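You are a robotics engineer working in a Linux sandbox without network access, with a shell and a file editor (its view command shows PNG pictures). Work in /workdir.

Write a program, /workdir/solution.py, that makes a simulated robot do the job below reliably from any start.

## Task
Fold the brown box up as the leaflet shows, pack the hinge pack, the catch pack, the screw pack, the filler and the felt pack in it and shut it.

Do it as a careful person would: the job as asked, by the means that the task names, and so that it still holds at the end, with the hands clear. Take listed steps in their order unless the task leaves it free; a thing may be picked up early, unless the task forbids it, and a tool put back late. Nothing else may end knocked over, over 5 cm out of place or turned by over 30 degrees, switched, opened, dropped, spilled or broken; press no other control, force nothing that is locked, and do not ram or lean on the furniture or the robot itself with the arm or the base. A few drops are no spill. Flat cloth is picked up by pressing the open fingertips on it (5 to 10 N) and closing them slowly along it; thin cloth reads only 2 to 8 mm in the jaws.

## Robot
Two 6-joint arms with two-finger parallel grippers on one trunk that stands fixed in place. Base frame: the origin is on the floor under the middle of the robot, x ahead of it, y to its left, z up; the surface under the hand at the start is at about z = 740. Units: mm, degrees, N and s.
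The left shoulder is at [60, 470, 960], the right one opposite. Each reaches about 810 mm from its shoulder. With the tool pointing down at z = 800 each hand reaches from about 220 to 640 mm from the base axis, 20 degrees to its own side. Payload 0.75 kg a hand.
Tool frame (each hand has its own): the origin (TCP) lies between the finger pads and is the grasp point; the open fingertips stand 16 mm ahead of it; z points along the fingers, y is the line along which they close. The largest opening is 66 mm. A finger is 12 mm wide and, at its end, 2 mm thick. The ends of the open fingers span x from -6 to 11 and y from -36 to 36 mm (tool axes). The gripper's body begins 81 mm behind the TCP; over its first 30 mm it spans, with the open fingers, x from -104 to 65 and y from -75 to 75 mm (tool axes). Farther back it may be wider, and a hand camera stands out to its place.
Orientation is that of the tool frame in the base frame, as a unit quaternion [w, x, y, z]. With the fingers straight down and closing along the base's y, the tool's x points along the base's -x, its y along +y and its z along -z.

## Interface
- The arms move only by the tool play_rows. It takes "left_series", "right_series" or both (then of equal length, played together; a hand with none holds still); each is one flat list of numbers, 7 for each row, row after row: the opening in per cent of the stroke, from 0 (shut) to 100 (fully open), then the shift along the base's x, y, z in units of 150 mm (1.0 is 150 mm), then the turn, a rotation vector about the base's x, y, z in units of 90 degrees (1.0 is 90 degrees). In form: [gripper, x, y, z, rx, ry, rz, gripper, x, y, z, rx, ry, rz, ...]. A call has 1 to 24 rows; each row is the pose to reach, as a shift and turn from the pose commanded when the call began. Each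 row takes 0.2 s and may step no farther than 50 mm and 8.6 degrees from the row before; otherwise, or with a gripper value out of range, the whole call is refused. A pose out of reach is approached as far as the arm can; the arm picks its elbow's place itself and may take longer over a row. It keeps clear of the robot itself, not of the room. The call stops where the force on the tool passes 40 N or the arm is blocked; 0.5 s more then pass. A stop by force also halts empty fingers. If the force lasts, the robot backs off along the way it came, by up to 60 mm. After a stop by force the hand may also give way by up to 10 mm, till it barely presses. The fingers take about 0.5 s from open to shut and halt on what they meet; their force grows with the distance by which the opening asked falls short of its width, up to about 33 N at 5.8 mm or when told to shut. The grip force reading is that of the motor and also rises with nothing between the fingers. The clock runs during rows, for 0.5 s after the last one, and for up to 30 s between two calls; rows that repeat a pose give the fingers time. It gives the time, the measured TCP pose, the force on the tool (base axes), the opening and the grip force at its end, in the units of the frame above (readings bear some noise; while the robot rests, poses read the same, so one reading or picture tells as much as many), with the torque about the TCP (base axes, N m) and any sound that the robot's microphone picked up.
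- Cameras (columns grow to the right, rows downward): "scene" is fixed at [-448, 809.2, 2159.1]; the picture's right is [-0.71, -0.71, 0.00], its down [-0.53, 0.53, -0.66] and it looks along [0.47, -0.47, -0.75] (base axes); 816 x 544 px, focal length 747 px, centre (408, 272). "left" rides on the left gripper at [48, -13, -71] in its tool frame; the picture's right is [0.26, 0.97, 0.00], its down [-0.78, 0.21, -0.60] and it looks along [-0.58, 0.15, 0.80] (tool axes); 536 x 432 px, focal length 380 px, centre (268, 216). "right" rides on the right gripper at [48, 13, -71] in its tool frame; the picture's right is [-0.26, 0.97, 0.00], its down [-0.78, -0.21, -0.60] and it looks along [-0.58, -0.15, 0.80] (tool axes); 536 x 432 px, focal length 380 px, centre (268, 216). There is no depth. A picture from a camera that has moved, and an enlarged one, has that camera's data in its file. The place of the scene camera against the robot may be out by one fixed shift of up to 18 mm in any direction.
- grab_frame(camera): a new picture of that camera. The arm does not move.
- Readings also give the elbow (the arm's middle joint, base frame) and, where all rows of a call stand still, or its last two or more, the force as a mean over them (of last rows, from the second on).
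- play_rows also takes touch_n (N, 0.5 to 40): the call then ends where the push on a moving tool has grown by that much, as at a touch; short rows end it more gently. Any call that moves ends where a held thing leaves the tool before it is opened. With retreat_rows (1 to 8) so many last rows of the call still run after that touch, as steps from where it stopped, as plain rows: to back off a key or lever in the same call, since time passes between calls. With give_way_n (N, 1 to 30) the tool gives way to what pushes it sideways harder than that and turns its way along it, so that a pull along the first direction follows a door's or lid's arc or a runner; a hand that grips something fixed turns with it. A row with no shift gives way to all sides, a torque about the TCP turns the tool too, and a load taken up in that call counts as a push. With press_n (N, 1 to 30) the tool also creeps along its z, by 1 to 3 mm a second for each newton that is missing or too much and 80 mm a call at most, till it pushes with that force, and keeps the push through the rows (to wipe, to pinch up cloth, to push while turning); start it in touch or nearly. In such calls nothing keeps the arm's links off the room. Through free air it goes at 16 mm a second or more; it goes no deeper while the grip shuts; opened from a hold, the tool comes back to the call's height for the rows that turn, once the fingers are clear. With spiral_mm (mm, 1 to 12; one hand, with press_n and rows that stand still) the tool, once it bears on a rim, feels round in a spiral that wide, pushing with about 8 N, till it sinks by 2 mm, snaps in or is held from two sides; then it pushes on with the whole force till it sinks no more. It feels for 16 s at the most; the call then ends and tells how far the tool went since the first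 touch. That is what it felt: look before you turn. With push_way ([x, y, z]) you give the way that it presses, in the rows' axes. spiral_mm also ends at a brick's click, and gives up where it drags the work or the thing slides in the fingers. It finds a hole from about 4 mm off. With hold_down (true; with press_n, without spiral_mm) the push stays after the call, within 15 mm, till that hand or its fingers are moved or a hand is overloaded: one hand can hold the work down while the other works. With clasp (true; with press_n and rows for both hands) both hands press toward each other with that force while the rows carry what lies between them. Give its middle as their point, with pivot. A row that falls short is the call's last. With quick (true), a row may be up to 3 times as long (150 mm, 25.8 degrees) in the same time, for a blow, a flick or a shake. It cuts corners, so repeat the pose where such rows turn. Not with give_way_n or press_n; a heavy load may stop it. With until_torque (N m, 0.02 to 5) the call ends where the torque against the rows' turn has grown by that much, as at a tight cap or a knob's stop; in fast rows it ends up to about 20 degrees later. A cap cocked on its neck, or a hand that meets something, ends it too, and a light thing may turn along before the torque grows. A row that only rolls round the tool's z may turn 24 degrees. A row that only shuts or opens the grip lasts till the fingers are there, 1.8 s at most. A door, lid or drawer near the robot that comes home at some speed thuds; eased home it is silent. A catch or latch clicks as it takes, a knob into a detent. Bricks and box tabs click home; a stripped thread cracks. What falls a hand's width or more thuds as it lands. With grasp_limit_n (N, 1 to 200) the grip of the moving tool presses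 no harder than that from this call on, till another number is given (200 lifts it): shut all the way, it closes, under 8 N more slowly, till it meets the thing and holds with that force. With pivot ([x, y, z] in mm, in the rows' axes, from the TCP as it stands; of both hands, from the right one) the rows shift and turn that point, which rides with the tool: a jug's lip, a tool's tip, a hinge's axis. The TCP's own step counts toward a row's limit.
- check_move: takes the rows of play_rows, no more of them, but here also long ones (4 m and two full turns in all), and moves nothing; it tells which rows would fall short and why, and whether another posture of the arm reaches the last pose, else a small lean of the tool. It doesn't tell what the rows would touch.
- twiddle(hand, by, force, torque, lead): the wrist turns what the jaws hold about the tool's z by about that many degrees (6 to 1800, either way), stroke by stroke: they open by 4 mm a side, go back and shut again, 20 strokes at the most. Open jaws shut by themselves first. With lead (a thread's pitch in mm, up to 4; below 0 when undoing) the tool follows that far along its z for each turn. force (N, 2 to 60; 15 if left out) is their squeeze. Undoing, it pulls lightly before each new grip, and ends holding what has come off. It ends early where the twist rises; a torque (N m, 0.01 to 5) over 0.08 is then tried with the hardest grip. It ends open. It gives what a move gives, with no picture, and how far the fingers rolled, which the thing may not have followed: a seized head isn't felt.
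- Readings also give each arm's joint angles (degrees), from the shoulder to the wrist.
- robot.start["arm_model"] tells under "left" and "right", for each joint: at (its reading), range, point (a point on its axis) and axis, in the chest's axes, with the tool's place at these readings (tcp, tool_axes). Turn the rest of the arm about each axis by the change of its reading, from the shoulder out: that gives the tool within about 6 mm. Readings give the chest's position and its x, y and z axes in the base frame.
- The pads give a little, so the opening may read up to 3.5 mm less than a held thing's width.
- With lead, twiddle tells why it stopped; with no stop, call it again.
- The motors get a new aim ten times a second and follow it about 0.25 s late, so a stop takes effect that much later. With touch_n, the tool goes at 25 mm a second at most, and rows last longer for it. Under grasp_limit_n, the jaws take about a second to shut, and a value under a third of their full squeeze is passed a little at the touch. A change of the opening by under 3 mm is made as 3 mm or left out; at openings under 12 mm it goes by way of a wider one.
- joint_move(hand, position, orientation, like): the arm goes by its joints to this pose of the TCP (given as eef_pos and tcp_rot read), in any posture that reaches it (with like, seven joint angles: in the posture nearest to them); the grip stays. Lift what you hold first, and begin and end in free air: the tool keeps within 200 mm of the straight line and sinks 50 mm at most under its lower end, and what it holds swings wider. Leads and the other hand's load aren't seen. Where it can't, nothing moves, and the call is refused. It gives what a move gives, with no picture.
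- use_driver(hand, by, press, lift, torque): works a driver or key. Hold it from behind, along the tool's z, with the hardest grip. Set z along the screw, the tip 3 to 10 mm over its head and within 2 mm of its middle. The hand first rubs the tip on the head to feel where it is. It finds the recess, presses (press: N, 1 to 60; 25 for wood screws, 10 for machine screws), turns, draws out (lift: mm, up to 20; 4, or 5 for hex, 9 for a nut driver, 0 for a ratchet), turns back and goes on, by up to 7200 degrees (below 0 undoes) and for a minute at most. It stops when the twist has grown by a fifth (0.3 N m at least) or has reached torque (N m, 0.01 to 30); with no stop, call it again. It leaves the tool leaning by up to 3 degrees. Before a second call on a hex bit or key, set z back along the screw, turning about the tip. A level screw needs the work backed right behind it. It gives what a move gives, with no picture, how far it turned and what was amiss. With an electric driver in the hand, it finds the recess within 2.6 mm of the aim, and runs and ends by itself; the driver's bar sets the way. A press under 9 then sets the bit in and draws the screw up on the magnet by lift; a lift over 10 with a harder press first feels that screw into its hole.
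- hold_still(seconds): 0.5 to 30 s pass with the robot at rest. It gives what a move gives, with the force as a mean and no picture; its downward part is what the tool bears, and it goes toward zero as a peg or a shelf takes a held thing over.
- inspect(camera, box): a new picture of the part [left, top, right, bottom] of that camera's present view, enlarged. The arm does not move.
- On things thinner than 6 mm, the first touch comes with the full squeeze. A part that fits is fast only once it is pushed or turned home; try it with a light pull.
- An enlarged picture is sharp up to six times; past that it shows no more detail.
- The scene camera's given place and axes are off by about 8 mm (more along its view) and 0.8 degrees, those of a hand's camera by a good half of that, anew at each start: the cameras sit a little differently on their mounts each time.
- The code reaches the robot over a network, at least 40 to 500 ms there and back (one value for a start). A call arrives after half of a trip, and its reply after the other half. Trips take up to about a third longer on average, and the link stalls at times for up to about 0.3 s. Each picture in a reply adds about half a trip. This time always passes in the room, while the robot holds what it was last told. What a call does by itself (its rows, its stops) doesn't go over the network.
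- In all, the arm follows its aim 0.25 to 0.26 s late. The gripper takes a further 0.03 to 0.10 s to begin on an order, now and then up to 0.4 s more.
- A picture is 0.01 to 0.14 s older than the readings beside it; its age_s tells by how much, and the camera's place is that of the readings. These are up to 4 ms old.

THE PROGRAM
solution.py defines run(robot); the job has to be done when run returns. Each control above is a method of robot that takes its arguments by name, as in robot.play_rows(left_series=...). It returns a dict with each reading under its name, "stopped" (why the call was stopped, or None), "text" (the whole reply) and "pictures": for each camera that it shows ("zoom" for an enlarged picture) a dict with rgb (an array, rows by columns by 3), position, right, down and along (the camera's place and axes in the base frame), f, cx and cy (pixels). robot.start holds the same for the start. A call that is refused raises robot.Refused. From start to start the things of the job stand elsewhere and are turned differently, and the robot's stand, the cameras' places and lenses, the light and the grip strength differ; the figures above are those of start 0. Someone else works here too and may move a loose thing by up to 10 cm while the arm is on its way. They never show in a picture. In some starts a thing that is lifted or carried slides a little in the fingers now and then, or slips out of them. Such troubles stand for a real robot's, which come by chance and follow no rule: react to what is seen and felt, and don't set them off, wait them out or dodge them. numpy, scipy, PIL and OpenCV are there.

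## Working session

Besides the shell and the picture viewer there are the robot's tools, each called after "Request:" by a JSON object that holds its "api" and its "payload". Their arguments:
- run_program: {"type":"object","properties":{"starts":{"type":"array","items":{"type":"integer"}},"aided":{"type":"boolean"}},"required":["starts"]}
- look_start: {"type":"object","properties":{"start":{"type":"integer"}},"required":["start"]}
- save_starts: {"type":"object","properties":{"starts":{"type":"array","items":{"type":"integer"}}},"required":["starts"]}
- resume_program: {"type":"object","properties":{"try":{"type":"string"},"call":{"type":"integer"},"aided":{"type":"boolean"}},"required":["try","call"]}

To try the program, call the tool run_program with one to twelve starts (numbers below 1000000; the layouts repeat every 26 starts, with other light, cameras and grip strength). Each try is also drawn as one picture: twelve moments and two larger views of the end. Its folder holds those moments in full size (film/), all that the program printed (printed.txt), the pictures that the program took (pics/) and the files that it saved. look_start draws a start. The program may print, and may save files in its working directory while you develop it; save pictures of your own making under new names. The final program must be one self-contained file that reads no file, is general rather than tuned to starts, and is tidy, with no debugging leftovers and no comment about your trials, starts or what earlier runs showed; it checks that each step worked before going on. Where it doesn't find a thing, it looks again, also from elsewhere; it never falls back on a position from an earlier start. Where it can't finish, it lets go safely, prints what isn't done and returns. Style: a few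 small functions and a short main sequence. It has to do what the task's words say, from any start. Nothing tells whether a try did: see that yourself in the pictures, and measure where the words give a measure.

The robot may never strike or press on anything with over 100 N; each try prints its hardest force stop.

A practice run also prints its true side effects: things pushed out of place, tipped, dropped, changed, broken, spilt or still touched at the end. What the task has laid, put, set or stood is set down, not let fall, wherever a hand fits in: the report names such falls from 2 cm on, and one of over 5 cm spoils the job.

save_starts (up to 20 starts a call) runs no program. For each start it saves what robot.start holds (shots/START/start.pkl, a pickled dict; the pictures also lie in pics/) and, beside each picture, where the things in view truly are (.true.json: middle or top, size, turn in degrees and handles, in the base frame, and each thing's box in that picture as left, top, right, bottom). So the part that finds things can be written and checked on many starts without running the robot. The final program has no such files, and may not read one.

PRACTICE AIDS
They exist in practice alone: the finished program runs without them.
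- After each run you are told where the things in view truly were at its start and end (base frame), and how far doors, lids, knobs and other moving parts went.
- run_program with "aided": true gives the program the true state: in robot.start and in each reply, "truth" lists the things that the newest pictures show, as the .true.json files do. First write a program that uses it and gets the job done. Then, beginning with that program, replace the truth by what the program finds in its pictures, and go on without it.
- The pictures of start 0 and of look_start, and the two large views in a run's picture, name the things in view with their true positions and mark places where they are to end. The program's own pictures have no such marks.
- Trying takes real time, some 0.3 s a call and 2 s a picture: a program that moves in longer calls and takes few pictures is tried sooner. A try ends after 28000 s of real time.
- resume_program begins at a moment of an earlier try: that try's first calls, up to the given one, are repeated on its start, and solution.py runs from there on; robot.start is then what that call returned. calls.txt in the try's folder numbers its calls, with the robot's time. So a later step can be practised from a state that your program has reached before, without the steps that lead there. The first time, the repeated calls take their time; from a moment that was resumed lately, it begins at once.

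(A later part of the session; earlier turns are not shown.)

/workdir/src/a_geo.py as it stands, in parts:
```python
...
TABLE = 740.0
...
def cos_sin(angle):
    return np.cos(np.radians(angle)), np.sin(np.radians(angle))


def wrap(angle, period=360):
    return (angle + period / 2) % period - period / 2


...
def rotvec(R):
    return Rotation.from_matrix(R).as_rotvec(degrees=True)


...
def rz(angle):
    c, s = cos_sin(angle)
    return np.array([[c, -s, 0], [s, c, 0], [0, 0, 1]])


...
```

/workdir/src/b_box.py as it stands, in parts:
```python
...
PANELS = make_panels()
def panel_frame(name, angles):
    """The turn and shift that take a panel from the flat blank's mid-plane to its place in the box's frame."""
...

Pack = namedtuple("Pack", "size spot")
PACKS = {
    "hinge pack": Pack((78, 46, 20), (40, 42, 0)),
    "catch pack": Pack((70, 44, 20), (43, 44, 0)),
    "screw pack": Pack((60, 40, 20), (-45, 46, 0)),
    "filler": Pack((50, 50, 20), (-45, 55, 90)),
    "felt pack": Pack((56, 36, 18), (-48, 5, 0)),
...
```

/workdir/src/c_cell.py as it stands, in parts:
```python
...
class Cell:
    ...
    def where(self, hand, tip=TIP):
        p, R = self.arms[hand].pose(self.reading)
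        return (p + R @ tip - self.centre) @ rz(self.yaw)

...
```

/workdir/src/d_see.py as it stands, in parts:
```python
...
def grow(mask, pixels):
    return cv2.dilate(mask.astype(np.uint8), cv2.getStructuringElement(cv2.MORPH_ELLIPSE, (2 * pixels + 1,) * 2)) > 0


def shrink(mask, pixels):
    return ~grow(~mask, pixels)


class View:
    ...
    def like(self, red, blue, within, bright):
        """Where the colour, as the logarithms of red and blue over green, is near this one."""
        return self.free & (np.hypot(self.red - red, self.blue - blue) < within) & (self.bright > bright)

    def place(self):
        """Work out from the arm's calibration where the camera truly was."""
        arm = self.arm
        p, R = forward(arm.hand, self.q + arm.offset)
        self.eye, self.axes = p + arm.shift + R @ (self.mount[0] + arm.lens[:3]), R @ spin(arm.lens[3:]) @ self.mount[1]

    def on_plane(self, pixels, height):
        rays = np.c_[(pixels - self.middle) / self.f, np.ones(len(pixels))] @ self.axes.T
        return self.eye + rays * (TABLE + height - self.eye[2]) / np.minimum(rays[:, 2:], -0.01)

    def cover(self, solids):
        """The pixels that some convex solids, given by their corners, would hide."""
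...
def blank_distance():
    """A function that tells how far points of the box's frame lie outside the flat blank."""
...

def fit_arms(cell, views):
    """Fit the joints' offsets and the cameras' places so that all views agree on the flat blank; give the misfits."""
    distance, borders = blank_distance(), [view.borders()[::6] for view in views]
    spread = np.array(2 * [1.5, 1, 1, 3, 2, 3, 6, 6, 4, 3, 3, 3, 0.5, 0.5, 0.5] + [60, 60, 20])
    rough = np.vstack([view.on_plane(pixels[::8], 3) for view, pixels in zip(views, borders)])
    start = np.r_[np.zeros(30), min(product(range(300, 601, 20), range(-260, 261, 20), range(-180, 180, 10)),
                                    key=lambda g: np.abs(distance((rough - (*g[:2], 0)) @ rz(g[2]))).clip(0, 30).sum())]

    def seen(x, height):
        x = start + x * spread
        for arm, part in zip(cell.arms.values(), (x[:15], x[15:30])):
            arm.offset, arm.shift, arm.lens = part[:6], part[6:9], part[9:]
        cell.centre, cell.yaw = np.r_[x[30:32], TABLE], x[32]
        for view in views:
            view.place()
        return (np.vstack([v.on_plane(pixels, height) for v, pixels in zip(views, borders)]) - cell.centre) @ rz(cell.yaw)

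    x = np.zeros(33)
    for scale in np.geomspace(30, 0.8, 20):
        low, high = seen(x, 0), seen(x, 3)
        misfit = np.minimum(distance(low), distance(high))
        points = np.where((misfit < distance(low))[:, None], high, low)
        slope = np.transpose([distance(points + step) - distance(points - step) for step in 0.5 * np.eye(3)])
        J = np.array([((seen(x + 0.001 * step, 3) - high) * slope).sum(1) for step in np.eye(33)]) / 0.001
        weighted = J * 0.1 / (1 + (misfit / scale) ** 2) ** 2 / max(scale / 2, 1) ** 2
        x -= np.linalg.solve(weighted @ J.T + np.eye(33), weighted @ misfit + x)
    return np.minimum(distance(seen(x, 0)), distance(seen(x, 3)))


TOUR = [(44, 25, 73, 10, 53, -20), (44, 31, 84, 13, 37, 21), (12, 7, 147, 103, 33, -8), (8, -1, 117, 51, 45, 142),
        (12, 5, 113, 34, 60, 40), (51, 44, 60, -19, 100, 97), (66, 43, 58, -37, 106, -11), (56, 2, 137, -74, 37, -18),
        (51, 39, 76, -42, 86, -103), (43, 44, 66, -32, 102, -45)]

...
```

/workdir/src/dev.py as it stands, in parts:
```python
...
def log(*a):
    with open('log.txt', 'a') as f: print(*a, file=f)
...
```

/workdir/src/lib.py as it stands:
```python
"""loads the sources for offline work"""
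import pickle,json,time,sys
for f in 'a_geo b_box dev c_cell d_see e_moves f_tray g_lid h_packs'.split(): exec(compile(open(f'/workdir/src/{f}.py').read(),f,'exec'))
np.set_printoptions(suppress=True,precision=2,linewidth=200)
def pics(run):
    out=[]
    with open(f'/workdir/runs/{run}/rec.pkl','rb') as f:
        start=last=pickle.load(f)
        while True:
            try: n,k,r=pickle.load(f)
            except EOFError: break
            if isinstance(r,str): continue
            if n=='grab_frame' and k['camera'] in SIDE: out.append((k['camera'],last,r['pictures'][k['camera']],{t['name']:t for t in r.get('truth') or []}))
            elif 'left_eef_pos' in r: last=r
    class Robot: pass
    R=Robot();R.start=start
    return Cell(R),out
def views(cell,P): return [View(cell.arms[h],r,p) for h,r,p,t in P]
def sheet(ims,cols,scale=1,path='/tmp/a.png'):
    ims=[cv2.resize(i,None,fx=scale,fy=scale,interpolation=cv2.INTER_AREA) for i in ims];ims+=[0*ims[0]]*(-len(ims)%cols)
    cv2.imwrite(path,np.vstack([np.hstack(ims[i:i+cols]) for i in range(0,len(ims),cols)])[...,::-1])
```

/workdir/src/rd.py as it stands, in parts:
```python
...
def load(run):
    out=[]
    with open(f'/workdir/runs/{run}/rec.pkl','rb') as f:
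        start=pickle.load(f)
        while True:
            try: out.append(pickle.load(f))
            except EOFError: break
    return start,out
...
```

```bash
cd /workdir/src; python3 - <<'E'
s=open('/workdir/src/d_see.py').read()
a=s.index('def fit_arms');b=s.index('TOUR =')
s=s[:a]+'''def fit_arms(cell, views):
    """Fit the joints' offsets and the cameras' places so that all views agree on the flat blank; tell if they do."""
    distance, borders = blank_distance(), [view.borders()[::6] for view in views]
    spread = np.array(2 * [1.5, 1, 1, 3, 2, 3, 6, 6, 4, 3, 3, 5, 0.5, 0.5, 0.5] + [200, 200, 200])

    def seen(x, height):
        x = x * spread
        for arm, part in zip(cell.arms.values(), (x[:15], x[15:30])):
            arm.offset, arm.shift, arm.lens = part[:6], part[6:9], part[9:]
        cell.centre, cell.yaw = np.array([400 + x[30], x[31], TABLE]), x[32]
        for view in views:
            view.place()
        return (np.vstack([v.on_plane(pixels, height) for v, pixels in zip(views, borders)]) - cell.centre) @ rz(cell.yaw)

    def refine(x):
        for scale in np.geomspace(30, 0.8, 20):
            low, high = seen(x, 0), seen(x, 3)
            misfit = np.minimum(distance(low), distance(high))
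            points = np.where((misfit < distance(low))[:, None], high, low)
            slope = np.transpose([distance(points + step) - distance(points - step) for step in 0.5 * np.eye(3)])
            J = np.array([((seen(x + 1e-4 * step, 3) - high) * slope).sum(1) for step in np.eye(33)]) / 1e-4
            weighted = J * 0.1 / (1 + (misfit / scale) ** 2) ** 2 / max(scale / 2, 1) ** 2
            x = x - np.linalg.solve(weighted @ J.T + np.eye(33), weighted @ misfit + x)
        return np.mean(np.abs(np.minimum(distance(seen(x, 0)), distance(seen(x, 3)))) < 1.5)

    rough = seen(np.zeros(33), 3)[::8]
    guesses = [min((np.abs(distance((rough - (x, y, 0)) @ rz(yaw))).clip(0, 30).sum(), x, y, yaw)
                   for x, y in product(range(-100, 201, 20), range(-260, 261, 20))) for yaw in range(-180, 180, 10)]
    return any(refine(np.r_[np.zeros(30), guess[1:]] / spread) > 0.6 for guess in sorted(guesses)[:8])


'''+s[b:]
open('/workdir/src/d_see.py','w').write(s)
E
cat > /tmp/c2.py <<'E'
exec(open('/workdir/src/lib.py').read())
out={};I=[]
for n in (0,2,3,5,7,9,12,15):
    cell,P=pics(f'048_start{n}');V=views(cell,P[:20]);b=[t for t in cell.robot.start['truth'] if t['name']=='brown box'][0]
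    t=time.time();M=fit_arms(cell,V);print(n,round(time.time()-t,1),cell.centre[:2]-b['centre'][:2],round(wrap(cell.yaw-b['yaw']+180),2),M,[A.shift[2].round(1) for A in cell.arms.values()])
    out[n]=(cell.centre,cell.yaw,{h:(A.offset,A.shift,A.lens) for h,A in cell.arms.items()})
    if n in(2,5,9,15): I+=[p[2]['rgb'] for p in P[34:]]
sheet(I,8,.4)
pickle.dump(out,open('/workdir/dev/cal48.pkl','wb'))
E
python3 /tmp/c2.py
```

```text
0 9.0 [3.15 2.85] -0.1 True [np.float64(0.5), np.float64(-1.5)]
2 8.2 [ 0.77 -5.26] -0.94 True [np.float64(-1.8), np.float64(-0.6)]
3 8.0 [1.98 2.6 ] 0.18 True [np.float64(1.0), np.float64(-3.6)]
5 8.1 [-3.65  2.22] 0.68 True [np.float64(2.3), np.float64(-1.0)]
7 8.2 [1.54 2.15] 0.62 True [np.float64(2.9), np.float64(0.2)]
9 8.0 [0.64 3.01] 0.93 True [np.float64(2.4), np.float64(-2.5)]
12 7.7 [-0.3   2.18] 0.19 True [np.float64(1.1), np.float64(-2.2)]
15 7.2 [ 3.52 -0.09] -0.28 True [np.float64(0.3), np.float64(-2.7)]
```

View /tmp/a.png

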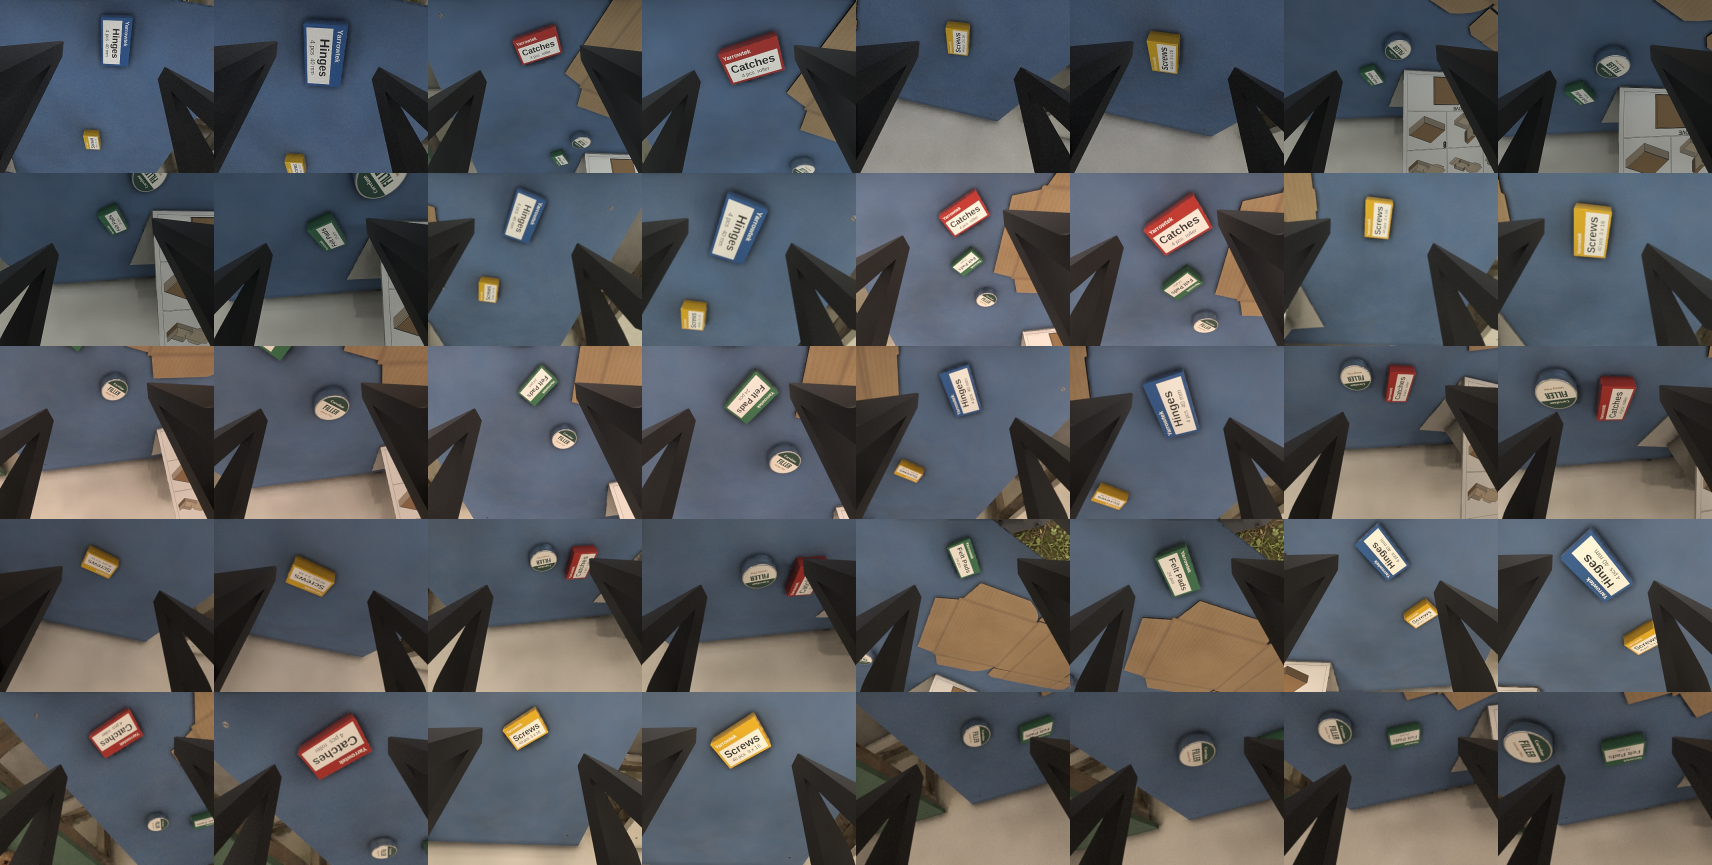

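```bash
cd /workdir/src; cat >> lib.py <<'E'
def cal48(n):
    cell,P=pics(f'048_start{n}');cell.centre,cell.yaw,A=pickle.load(open('/workdir/dev/cal48.pkl','rb'))[n]
    for h,a in cell.arms.items(): a.offset,a.shift,a.lens=A[h]
    T={t['name']:t for t in cell.robot.start['truth']}
    for p in P: T.update(p[3])
    b=T['brown box'];G=rz(cell.yaw-b['yaw']+180)
    return cell,P,{k:((G@(np.array(T[k]['centre'])-b['centre'])+cell.centre)[:2],T[k]['yaw']+rotvec(G)[2]) for k in PACKS}
E
cat > /tmp/c4.py <<'E'
exec(open('/workdir/src/lib.py').read())
H={k:np.zeros((300,300)) for k in [*PACKS,'ring']};D={k:[] for k in H}
for n in (0,2,3,5,7,9,12,15):
    cell,P,T=cal48(n)
    for v in views(cell,P[28:]):
        for k,(c,yaw) in T.items():
            S=np.array(list(product((-.5,.5),(-.5,.5),(0,1))))*PACKS[k].size
            if k=='filler': S=np.array([(25*np.cos(a),25*np.sin(a),20) for a in np.arange(0,6.3,.4)])
            W=S@rz(yaw).T+[*c,740]
            if ((W-v.eye)@v.axes)[:,2].min()<50: continue
            m=v.cover([W])>0;i=shrink(m,3)&v.free
            if i.sum()<500: continue
            for kk,ii in ((k,i),('ring',grow(m,14)&~grow(m,4)&v.free&(k!='filler'))):
                if ii.sum()<10: continue
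                H[kk]+=np.histogram2d(v.blue[ii],v.red[ii],300,[[-2,1.5],[-1.75,1.75]])[0]/ii.sum();D[kk].append(np.c_[v.red[ii],v.blue[ii],v.bright[ii]][::3])
I=[]
for k,h in H.items():
    im=cv2.applyColorMap(np.uint8(np.clip(np.log(h/h.sum()*1e5+1)*36,0,255)),cv2.COLORMAP_JET)[...,::-1].copy()
    for g in np.arange(-2,2,.5):
        x=int((g+1.75)/3.5*300);y=int((g+2)/3.5*300);cv2.line(im,(x,0),(x,300),(255,255,255) if g==0 else (90,90,90));cv2.line(im,(0,y),(300,y),(255,255,255) if g==0 else (90,90,90))
    cv2.putText(im,k,(5,15),0,.5,(255,255,255));I.append(im)
    d=np.vstack(D[k]);w=np.hypot(d[:,0],d[:,1])<.15
    print(k,'white',w.mean().round(2),np.percentile(d[w],[10,50,90],axis=0).T.round(2).tolist(),'other',np.percentile(d[np.hypot(d[:,0],d[:,1])>.25],[10,50,90],axis=0).T.round(2).tolist())
sheet(I,3,1.6)
E
python3 /tmp/c4.py
```

```text
hinge pack white 0.6 [[-0.05, 0.01, 0.04], [-0.06, -0.05, 0.01], [172.41, 241.29, 285.9]] other [[-0.47, -0.43, -0.24], [0.26, 0.4, 0.42], [108.16, 149.45, 157.9]]
catch pack white 0.49 [[-0.01, 0.01, 0.03], [-0.06, -0.05, -0.04], [164.73, 252.45, 290.41]] other [[0.44, 0.93, 1.03], [-0.1, -0.07, 0.04], [113.2, 181.08, 217.64]]
screw pack white 0.45 [[-0.01, 0.01, 0.03], [-0.08, -0.05, -0.04], [161.45, 242.18, 290.36]] other [[0.12, 0.2, 0.22], [-1.27, -1.02, -0.42], [139.21, 212.64, 266.25]]
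filler white 0.71 [[-0.06, 0.01, 0.03], [-0.1, -0.07, -0.06], [158.46, 236.31, 294.19]] other [[-0.39, -0.31, -0.23], [-0.19, -0.16, -0.14], [81.36, 87.15, 99.57]]
felt pack white 0.52 [[-0.04, 0.01, 0.02], [-0.07, -0.05, -0.04], [182.66, 246.33, 291.26]] other [[-0.53, -0.46, -0.26], [-0.33, -0.26, -0.09], [74.12, 116.77, 140.86]]
ring white 0.0 [[-0.1, -0.05, 0.02], [-0.09, 0.03, 0.1], [64.66, 76.63, 104.02]] other [[-0.23, -0.2, -0.18], [0.18, 0.2, 0.22], [94.96, 121.71, 136.55]]
```

View /tmp/a.png

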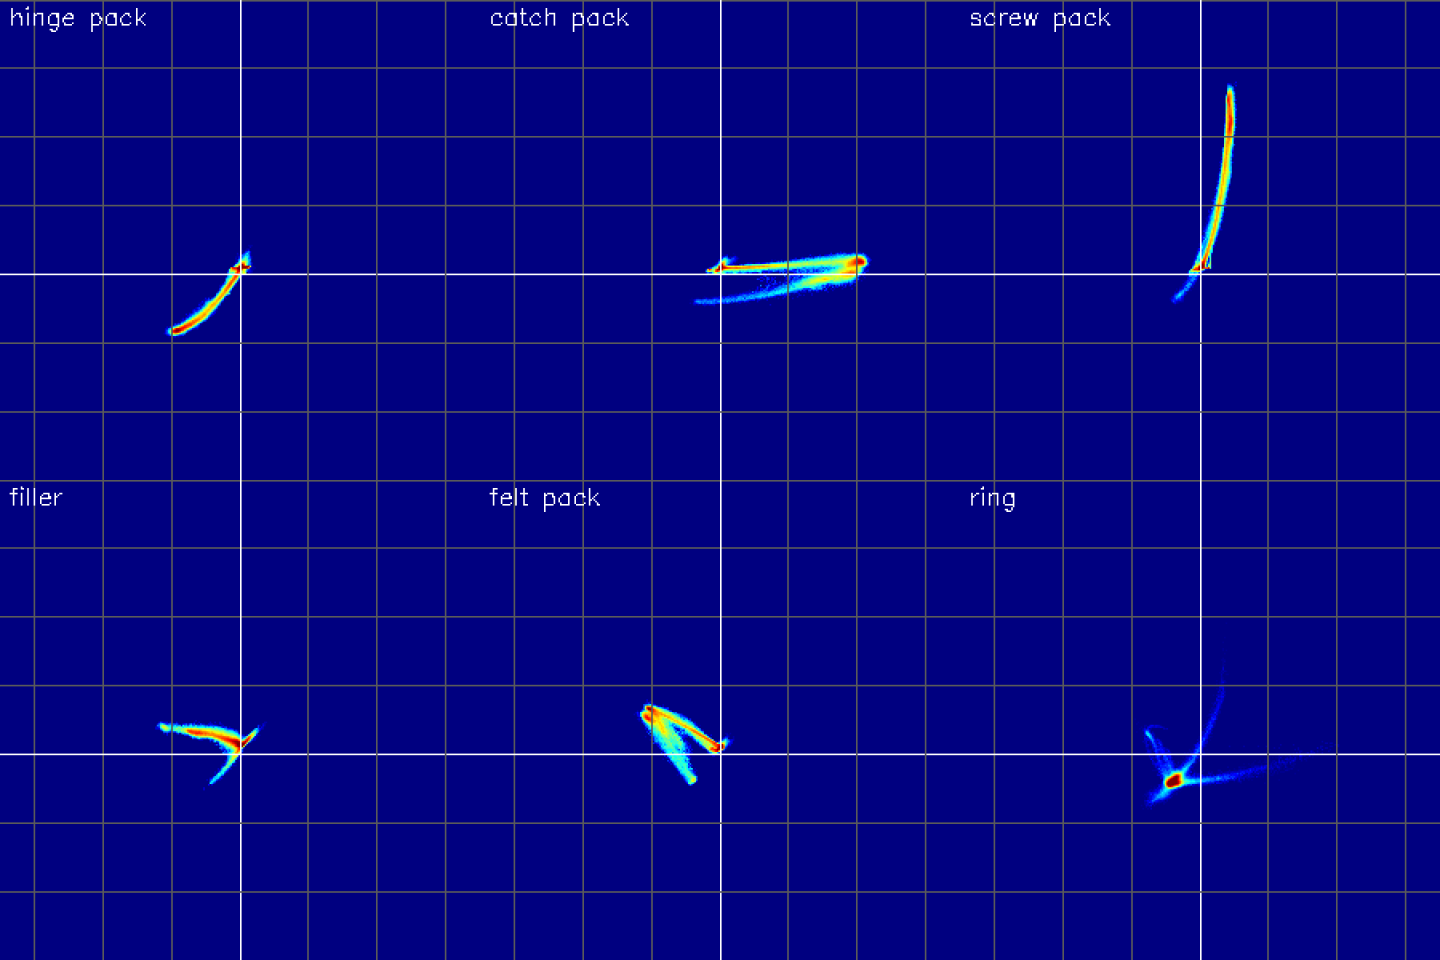

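```bash
cd /workdir/src; python3 - <<'E'
s=open('b_box.py').read()
a=s.index('Pack = namedtuple')
s=s[:a]+'''def box_solids(angles):
    """The corners of every panel."""
    for name, panel in PANELS.items():
        R, shift = panel_frame(name, angles)
        yield np.array([(x, y, z) for x, y in panel.outline for z in (-1.5, 1.5)]) @ R.T + shift


Pack = namedtuple("Pack", "size colour spot")
PACKS = {
    "hinge pack": Pack((78, 46, 20), (-0.46, 0.41, 0.14), (40, 42, 0)),
    "catch pack": Pack((70, 44, 20), (0.9, -0.05, 0.5), (43, 44, 0)),
    "screw pack": Pack((60, 40, 20), (0.2, -1.1, 0.5), (-45, 46, 0)),
    "filler": Pack((50, 50, 20), (-0.33, -0.15, 0.16), (-45, 55, 90)),
    "felt pack": Pack((56, 36, 18), (-0.5, -0.25, 0.24), (-48, 5, 0)),
}


def pack_solid(name, x, y, yaw):
    """The corners of a pack on the table. Of the round filler, whose side mirrors the table, only the top counts."""
    corners = np.array(list(product((-0.5, 0.5), (-0.5, 0.5), (0, 1))))
    if name == "filler":
        corners = np.c_[np.transpose(cos_sin(np.arange(0, 360, 18))) / 2, np.ones(20)]
    return corners * PACKS[name].size @ rz(yaw).T + (x, y, TABLE)
'''
open('b_box.py','w').write(s)
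s=open('d_see.py').read()
s+='''

def climb(score, x, steps):
    """Improve x by steps along each axis, which grow finer; give the best score and x."""
    best, steps = (score(x), tuple(x)), np.diag(np.array(steps, float))
    while steps[0, 0] > 0.2:
        better = max((score(best[1] + step), tuple(best[1] + step)) for step in [*steps, *-steps])
        best, steps = (better, steps) if better[0] > best[0] else (best, steps / 2)
    return best


def fit_box(cell, views):
    """Fit the box's place and its creases' angles to the views; give the share of its outline that is left unexplained."""
    def score(solids, pose):
        solids = [corners @ rz(pose[2]).T + (*pose[:2], TABLE) for corners in solids]
        return sum(cv2.mean(view.outline * view.cover(solids))[0] for view in views) * views[0].outline.size

    pose, expected = (*cell.centre[:2], cell.yaw), dict(cell.angles)
    for step in (32, 4, 1):
        solids = list(box_solids(cell.angles))
        best, pose = climb(lambda pose: score(solids, pose), pose, (step, step, step / 4))
        for name in list(PANELS)[1:] if step > 1 else ():
            angle = cell.angles.get(name, 0)
            cell.angles[name] = max(np.arange(-40, 150, 10) if step > 4 else angle + np.arange(-8, 9, 2), key=lambda a: score(
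                box_solids({**cell.angles, name: a}), pose) - 60 * np.tanh(abs(a - expected.get(name, 0)) / 15))
    cell.centre, cell.yaw = np.array([*pose[:2], TABLE]), pose[2]
    return 1 - best / sum(view.outline.clip(0).sum() for view in views)


def spot_pack(view, name):
    """Where a view shows a pack: how well it fits, and its x, y and yaw."""
    own, white = view.like(*PACKS[name].colour, 35), view.like(0, -0.05, 0.17, 60)
    pack, found = own | white, [(0, None)]
    evidence = cv2.GaussianBlur(np.float32(pack) - (view.table & ~own), (0, 0), 1)
    score = lambda pose: (evidence * view.cover([pack_solid(name, *pose)])).sum()
    _, _, stats, middles = cv2.connectedComponentsWithStats(np.uint8(shrink(own, 1) & grow(white & (view.bright > 140), 12)))
    for k in [k for k in np.argsort(-stats[1:, 4])[:5] + 1 if stats[k, 4] > 15]:
        seed = view.on_plane(middles[[k]], 18)[0]
        if np.linalg.norm(seed - view.eye) < 650:
            pose = max(climb(score, (*seed[:2], yaw), (8, 8, 20)) for yaw in (0, 60, 120))[1]
            inside = view.cover([pack_solid(name, *pose)]) > 0
            around = grow(inside, int(np.sqrt(inside.sum()) / 6) + 1)
            whole = view.free[inside].mean() > 0.9 and not (inside[[0, -1]].any() or inside[:, [0, -1]].any())
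            if whole and own[inside].mean() > 0.1 and white[inside].mean() > 0.15:
                found.append(((inside & ~(view.table & ~own)).sum() / (inside | around & ~view.table & view.free).sum(), pose))
    return max(found, key=lambda f: f[0])
'''
open('d_see.py','w').write(s)
E
cat > /tmp/c5.py <<'E'
exec(open('/workdir/src/lib.py').read())
for n in (0,2,3,5,7,9,12,15):
    cell,P,T=cal48(n);c,yaw=cell.centre,cell.yaw;V=views(cell,P[20:28]);o=[]
    for k in (0,2,4,6):
        cell.centre,cell.yaw,cell.angles=c+[25,-30,0],yaw+7,{};t=time.time();m=fit_box(cell,V[k:k+2])
        print(n,k,round(time.time()-t,1),round(m,2),(cell.centre-c)[:2].round(1),round(cell.yaw-yaw,2),{k:int(a) for k,a in cell.angles.items() if a})
E
python3 /tmp/c5.py > /tmp/c5.txt &
cat > /tmp/c6.py <<'E'
exec(open('/workdir/src/lib.py').read())
O=[]
for n in (0,2,3,5,7,9,12,15):
    cell,P,T=cal48(n)
    for i,v in enumerate(views(cell,P[28:])):
        for k,(c,yaw) in T.items():
            t=time.time();q,p=spot_pack(v,k);m=v.cover([pack_solid(k,*c,yaw)])>0
            vis=m.sum()>50 and v.free[m].mean()>.95 and not(m[[0,-1]].any() or m[:,[0,-1]].any()) and np.linalg.norm([*c,750]-v.eye)<650
            O.append((n,i,k,vis,q,None if p is None else np.r_[p[:2]-c,wrap(p[2]-yaw,180)*(k!='filler')],np.linalg.norm([*c,750]-v.eye),time.time()-t))
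pickle.dump(O,open('/tmp/c6.pkl','wb'))
E
python3 /tmp/c6.py; wait; cat /tmp/c5.txt; cat > /tmp/c7.py <<'E'
exec(open('/workdir/src/lib.py').read())
O=pickle.load(open('/tmp/c6.pkl','rb'));print('time',np.mean([o[7] for o in O]),max(o[7] for o in O))
for k in PACKS:
    good=[o for o in O if o[2]==k and o[5] is not None and np.hypot(*o[5][:2])<12];bad=[o for o in O if o[2]==k and o[5] is not None and np.hypot(*o[5][:2])>=12]
    print(k,len(good),'q',np.percentile([o[4] for o in good],[0,10,50]),'err',np.percentile([np.hypot(*o[5][:2]) for o in good],[50,90,100]),np.percentile([abs(o[5][2]) for o in good],[50,90,100]),'false',np.sort([o[4] for o in bad])[::-1][:5],'missed',[(o[0],o[1],int(o[6])) for o in O if o[2]==k and o[3] and not any(o is g for g in good)])
E
python3 /tmp/c7.py
```

```text
0 0 3.0 0.08 [0.2 0. ] 0.12 {('ear', 1, 1): 6, ('ear', -1, -1): 2}
0 2 3.0 0.04 [ 0.  -0.5] 0.12 {('side', 1): -2, ('ear', 1, 1): 6}
0 4 2.9 0.06 [-0.5  0.3] 0.12 {}
0 6 3.0 0.04 [-0.2 -0.2] 0.12 {('ear', 1, 1): 6}
2 0 2.8 0.04 [0.8 0.8] 0.0 {'lid': -2, ('ear', -1, 1): 4, ('ear', -1, -1): -2}
2 2 2.9 0.02 [0.5 0.2] 0.0 {'flap': -2, ('wing', 1): -4, ('side', -1): -2}
2 4 2.8 0.09 [ 0.2 -0.2] -0.19 {'flap': -6, ('side', 1): -2}
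2 6 2.7 0.02 [-0.2  0.8] 0.0 {}
3 0 2.7 0.08 [0.  0.5] 0.0 {'top': 2, ('ear', 1, 1): 4, ('side', -1): -2, ('ear', -1, 1): -2}
3 2 2.8 0.04 [-0.2  0.2] 0.0 {('ear', -1, 1): -2}
3 4 2.7 0.1 [0.  0.5] 0.06 {('ear', 1, 1): 2}
3 6 2.9 0.04 [ 0. -0.] -0.06 {('side', -1): 2}
5 0 2.6 0.08 [-0.5  0.2] 0.0 {}
5 2 2.8 0.04 [0.  0.5] 0.0 {}
5 4 2.0 0.07 [0.2 0. ] -0.06 {'top': -2, ('side', 1): -2}
5 6 2.1 0.04 [0.  0.2] -0.12 {('side', 1): -2}
7 0 2.1 0.09 [-0.5  0.5] 0.12 {('side', -1): -2, ('ear', -1, -1): 2}
7 2 2.2 0.04 [-0.2  0.2] 0.0 {'top': 2, ('side', -1): -2}
7 4 2.3 0.04 [-0.5  0.2] 0.0 {'front': -2, ('side', 1): -2, ('side', -1): -4}
7 6 2.4 0.03 [-0.5  0. ] -0.06 {('ear', 1, 1): -2}
9 0 2.4 0.04 [0.5 0.5] -0.06 {}
9 2 3.1 0.01 [0.8 0.2] -0.12 {('side', 1): -2, ('wing', -1): -2}
9 4 3.1 0.08 [0.5 1. ] -0.12 {'inner': -2, ('side', 1): -2, ('ear', -1, 1): -2}
9 6 3.0 0.02 [0.2 1. ] -0.06 {}
12 0 3.2 0.07 [0. 0.] 0.12 {('side', -1): -6}
12 2 2.8 0.05 [0.2 0.3] -0.06 {'top': -2, ('side', -1): -2, ('ear', -1, 1): -2}
12 4 2.7 0.17 [ 0.  -0.5] -0.06 {'top': -2, ('ear', -1, 1): -2}
12 6 2.4 0.02 [ 0.2 -0.5] -0.06 {'top': -2}
15 0 2.8 0.02 [ 1. -0.] -0.06 {('ear', 1, 1): 4}
15 2 2.6 0.02 [ 0.5 -0. ] -0.12 {('side', -1): -2}
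15 4 1.9 0.09 [1.  0.2] 0.0 {'flap': 2, ('ear', 1, 1): 2}
15 6 1.6 0.04 [ 1. -0.] -0.19 {}
time 0.09344792030751706 0.9938058853149414
hinge pack 21 q [0.76 0.8  0.85] err [3.93 6.16 7.13] [0.4  0.69 0.75] false [] missed []
catch pack 27 q [0.87 0.9  0.94] err [2.63 4.38 4.8 ] [0.37 0.85 1.  ] false [] missed []
screw pack 34 q [0.83 0.88 0.93] err [2.73 4.24 4.52] [0.96 2.37 3.69] false [] missed []
filler 38 q [0.9  0.95 0.97] err [3.34 5.19 5.65] [0. 0. 0.] false [0.75 0.73 0.72 0.72 0.72] missed [(3, 1, 563), (3, 3, 469), (3, 8, 458), (7, 14, 503), (15, 8, 401), (15, 9, 357)]
felt pack 31 q [0.93 0.95 0.98] err [3.41 5.26 5.61] [0.48 1.12 1.53] false [0.75 0.74 0.72] missed []
```

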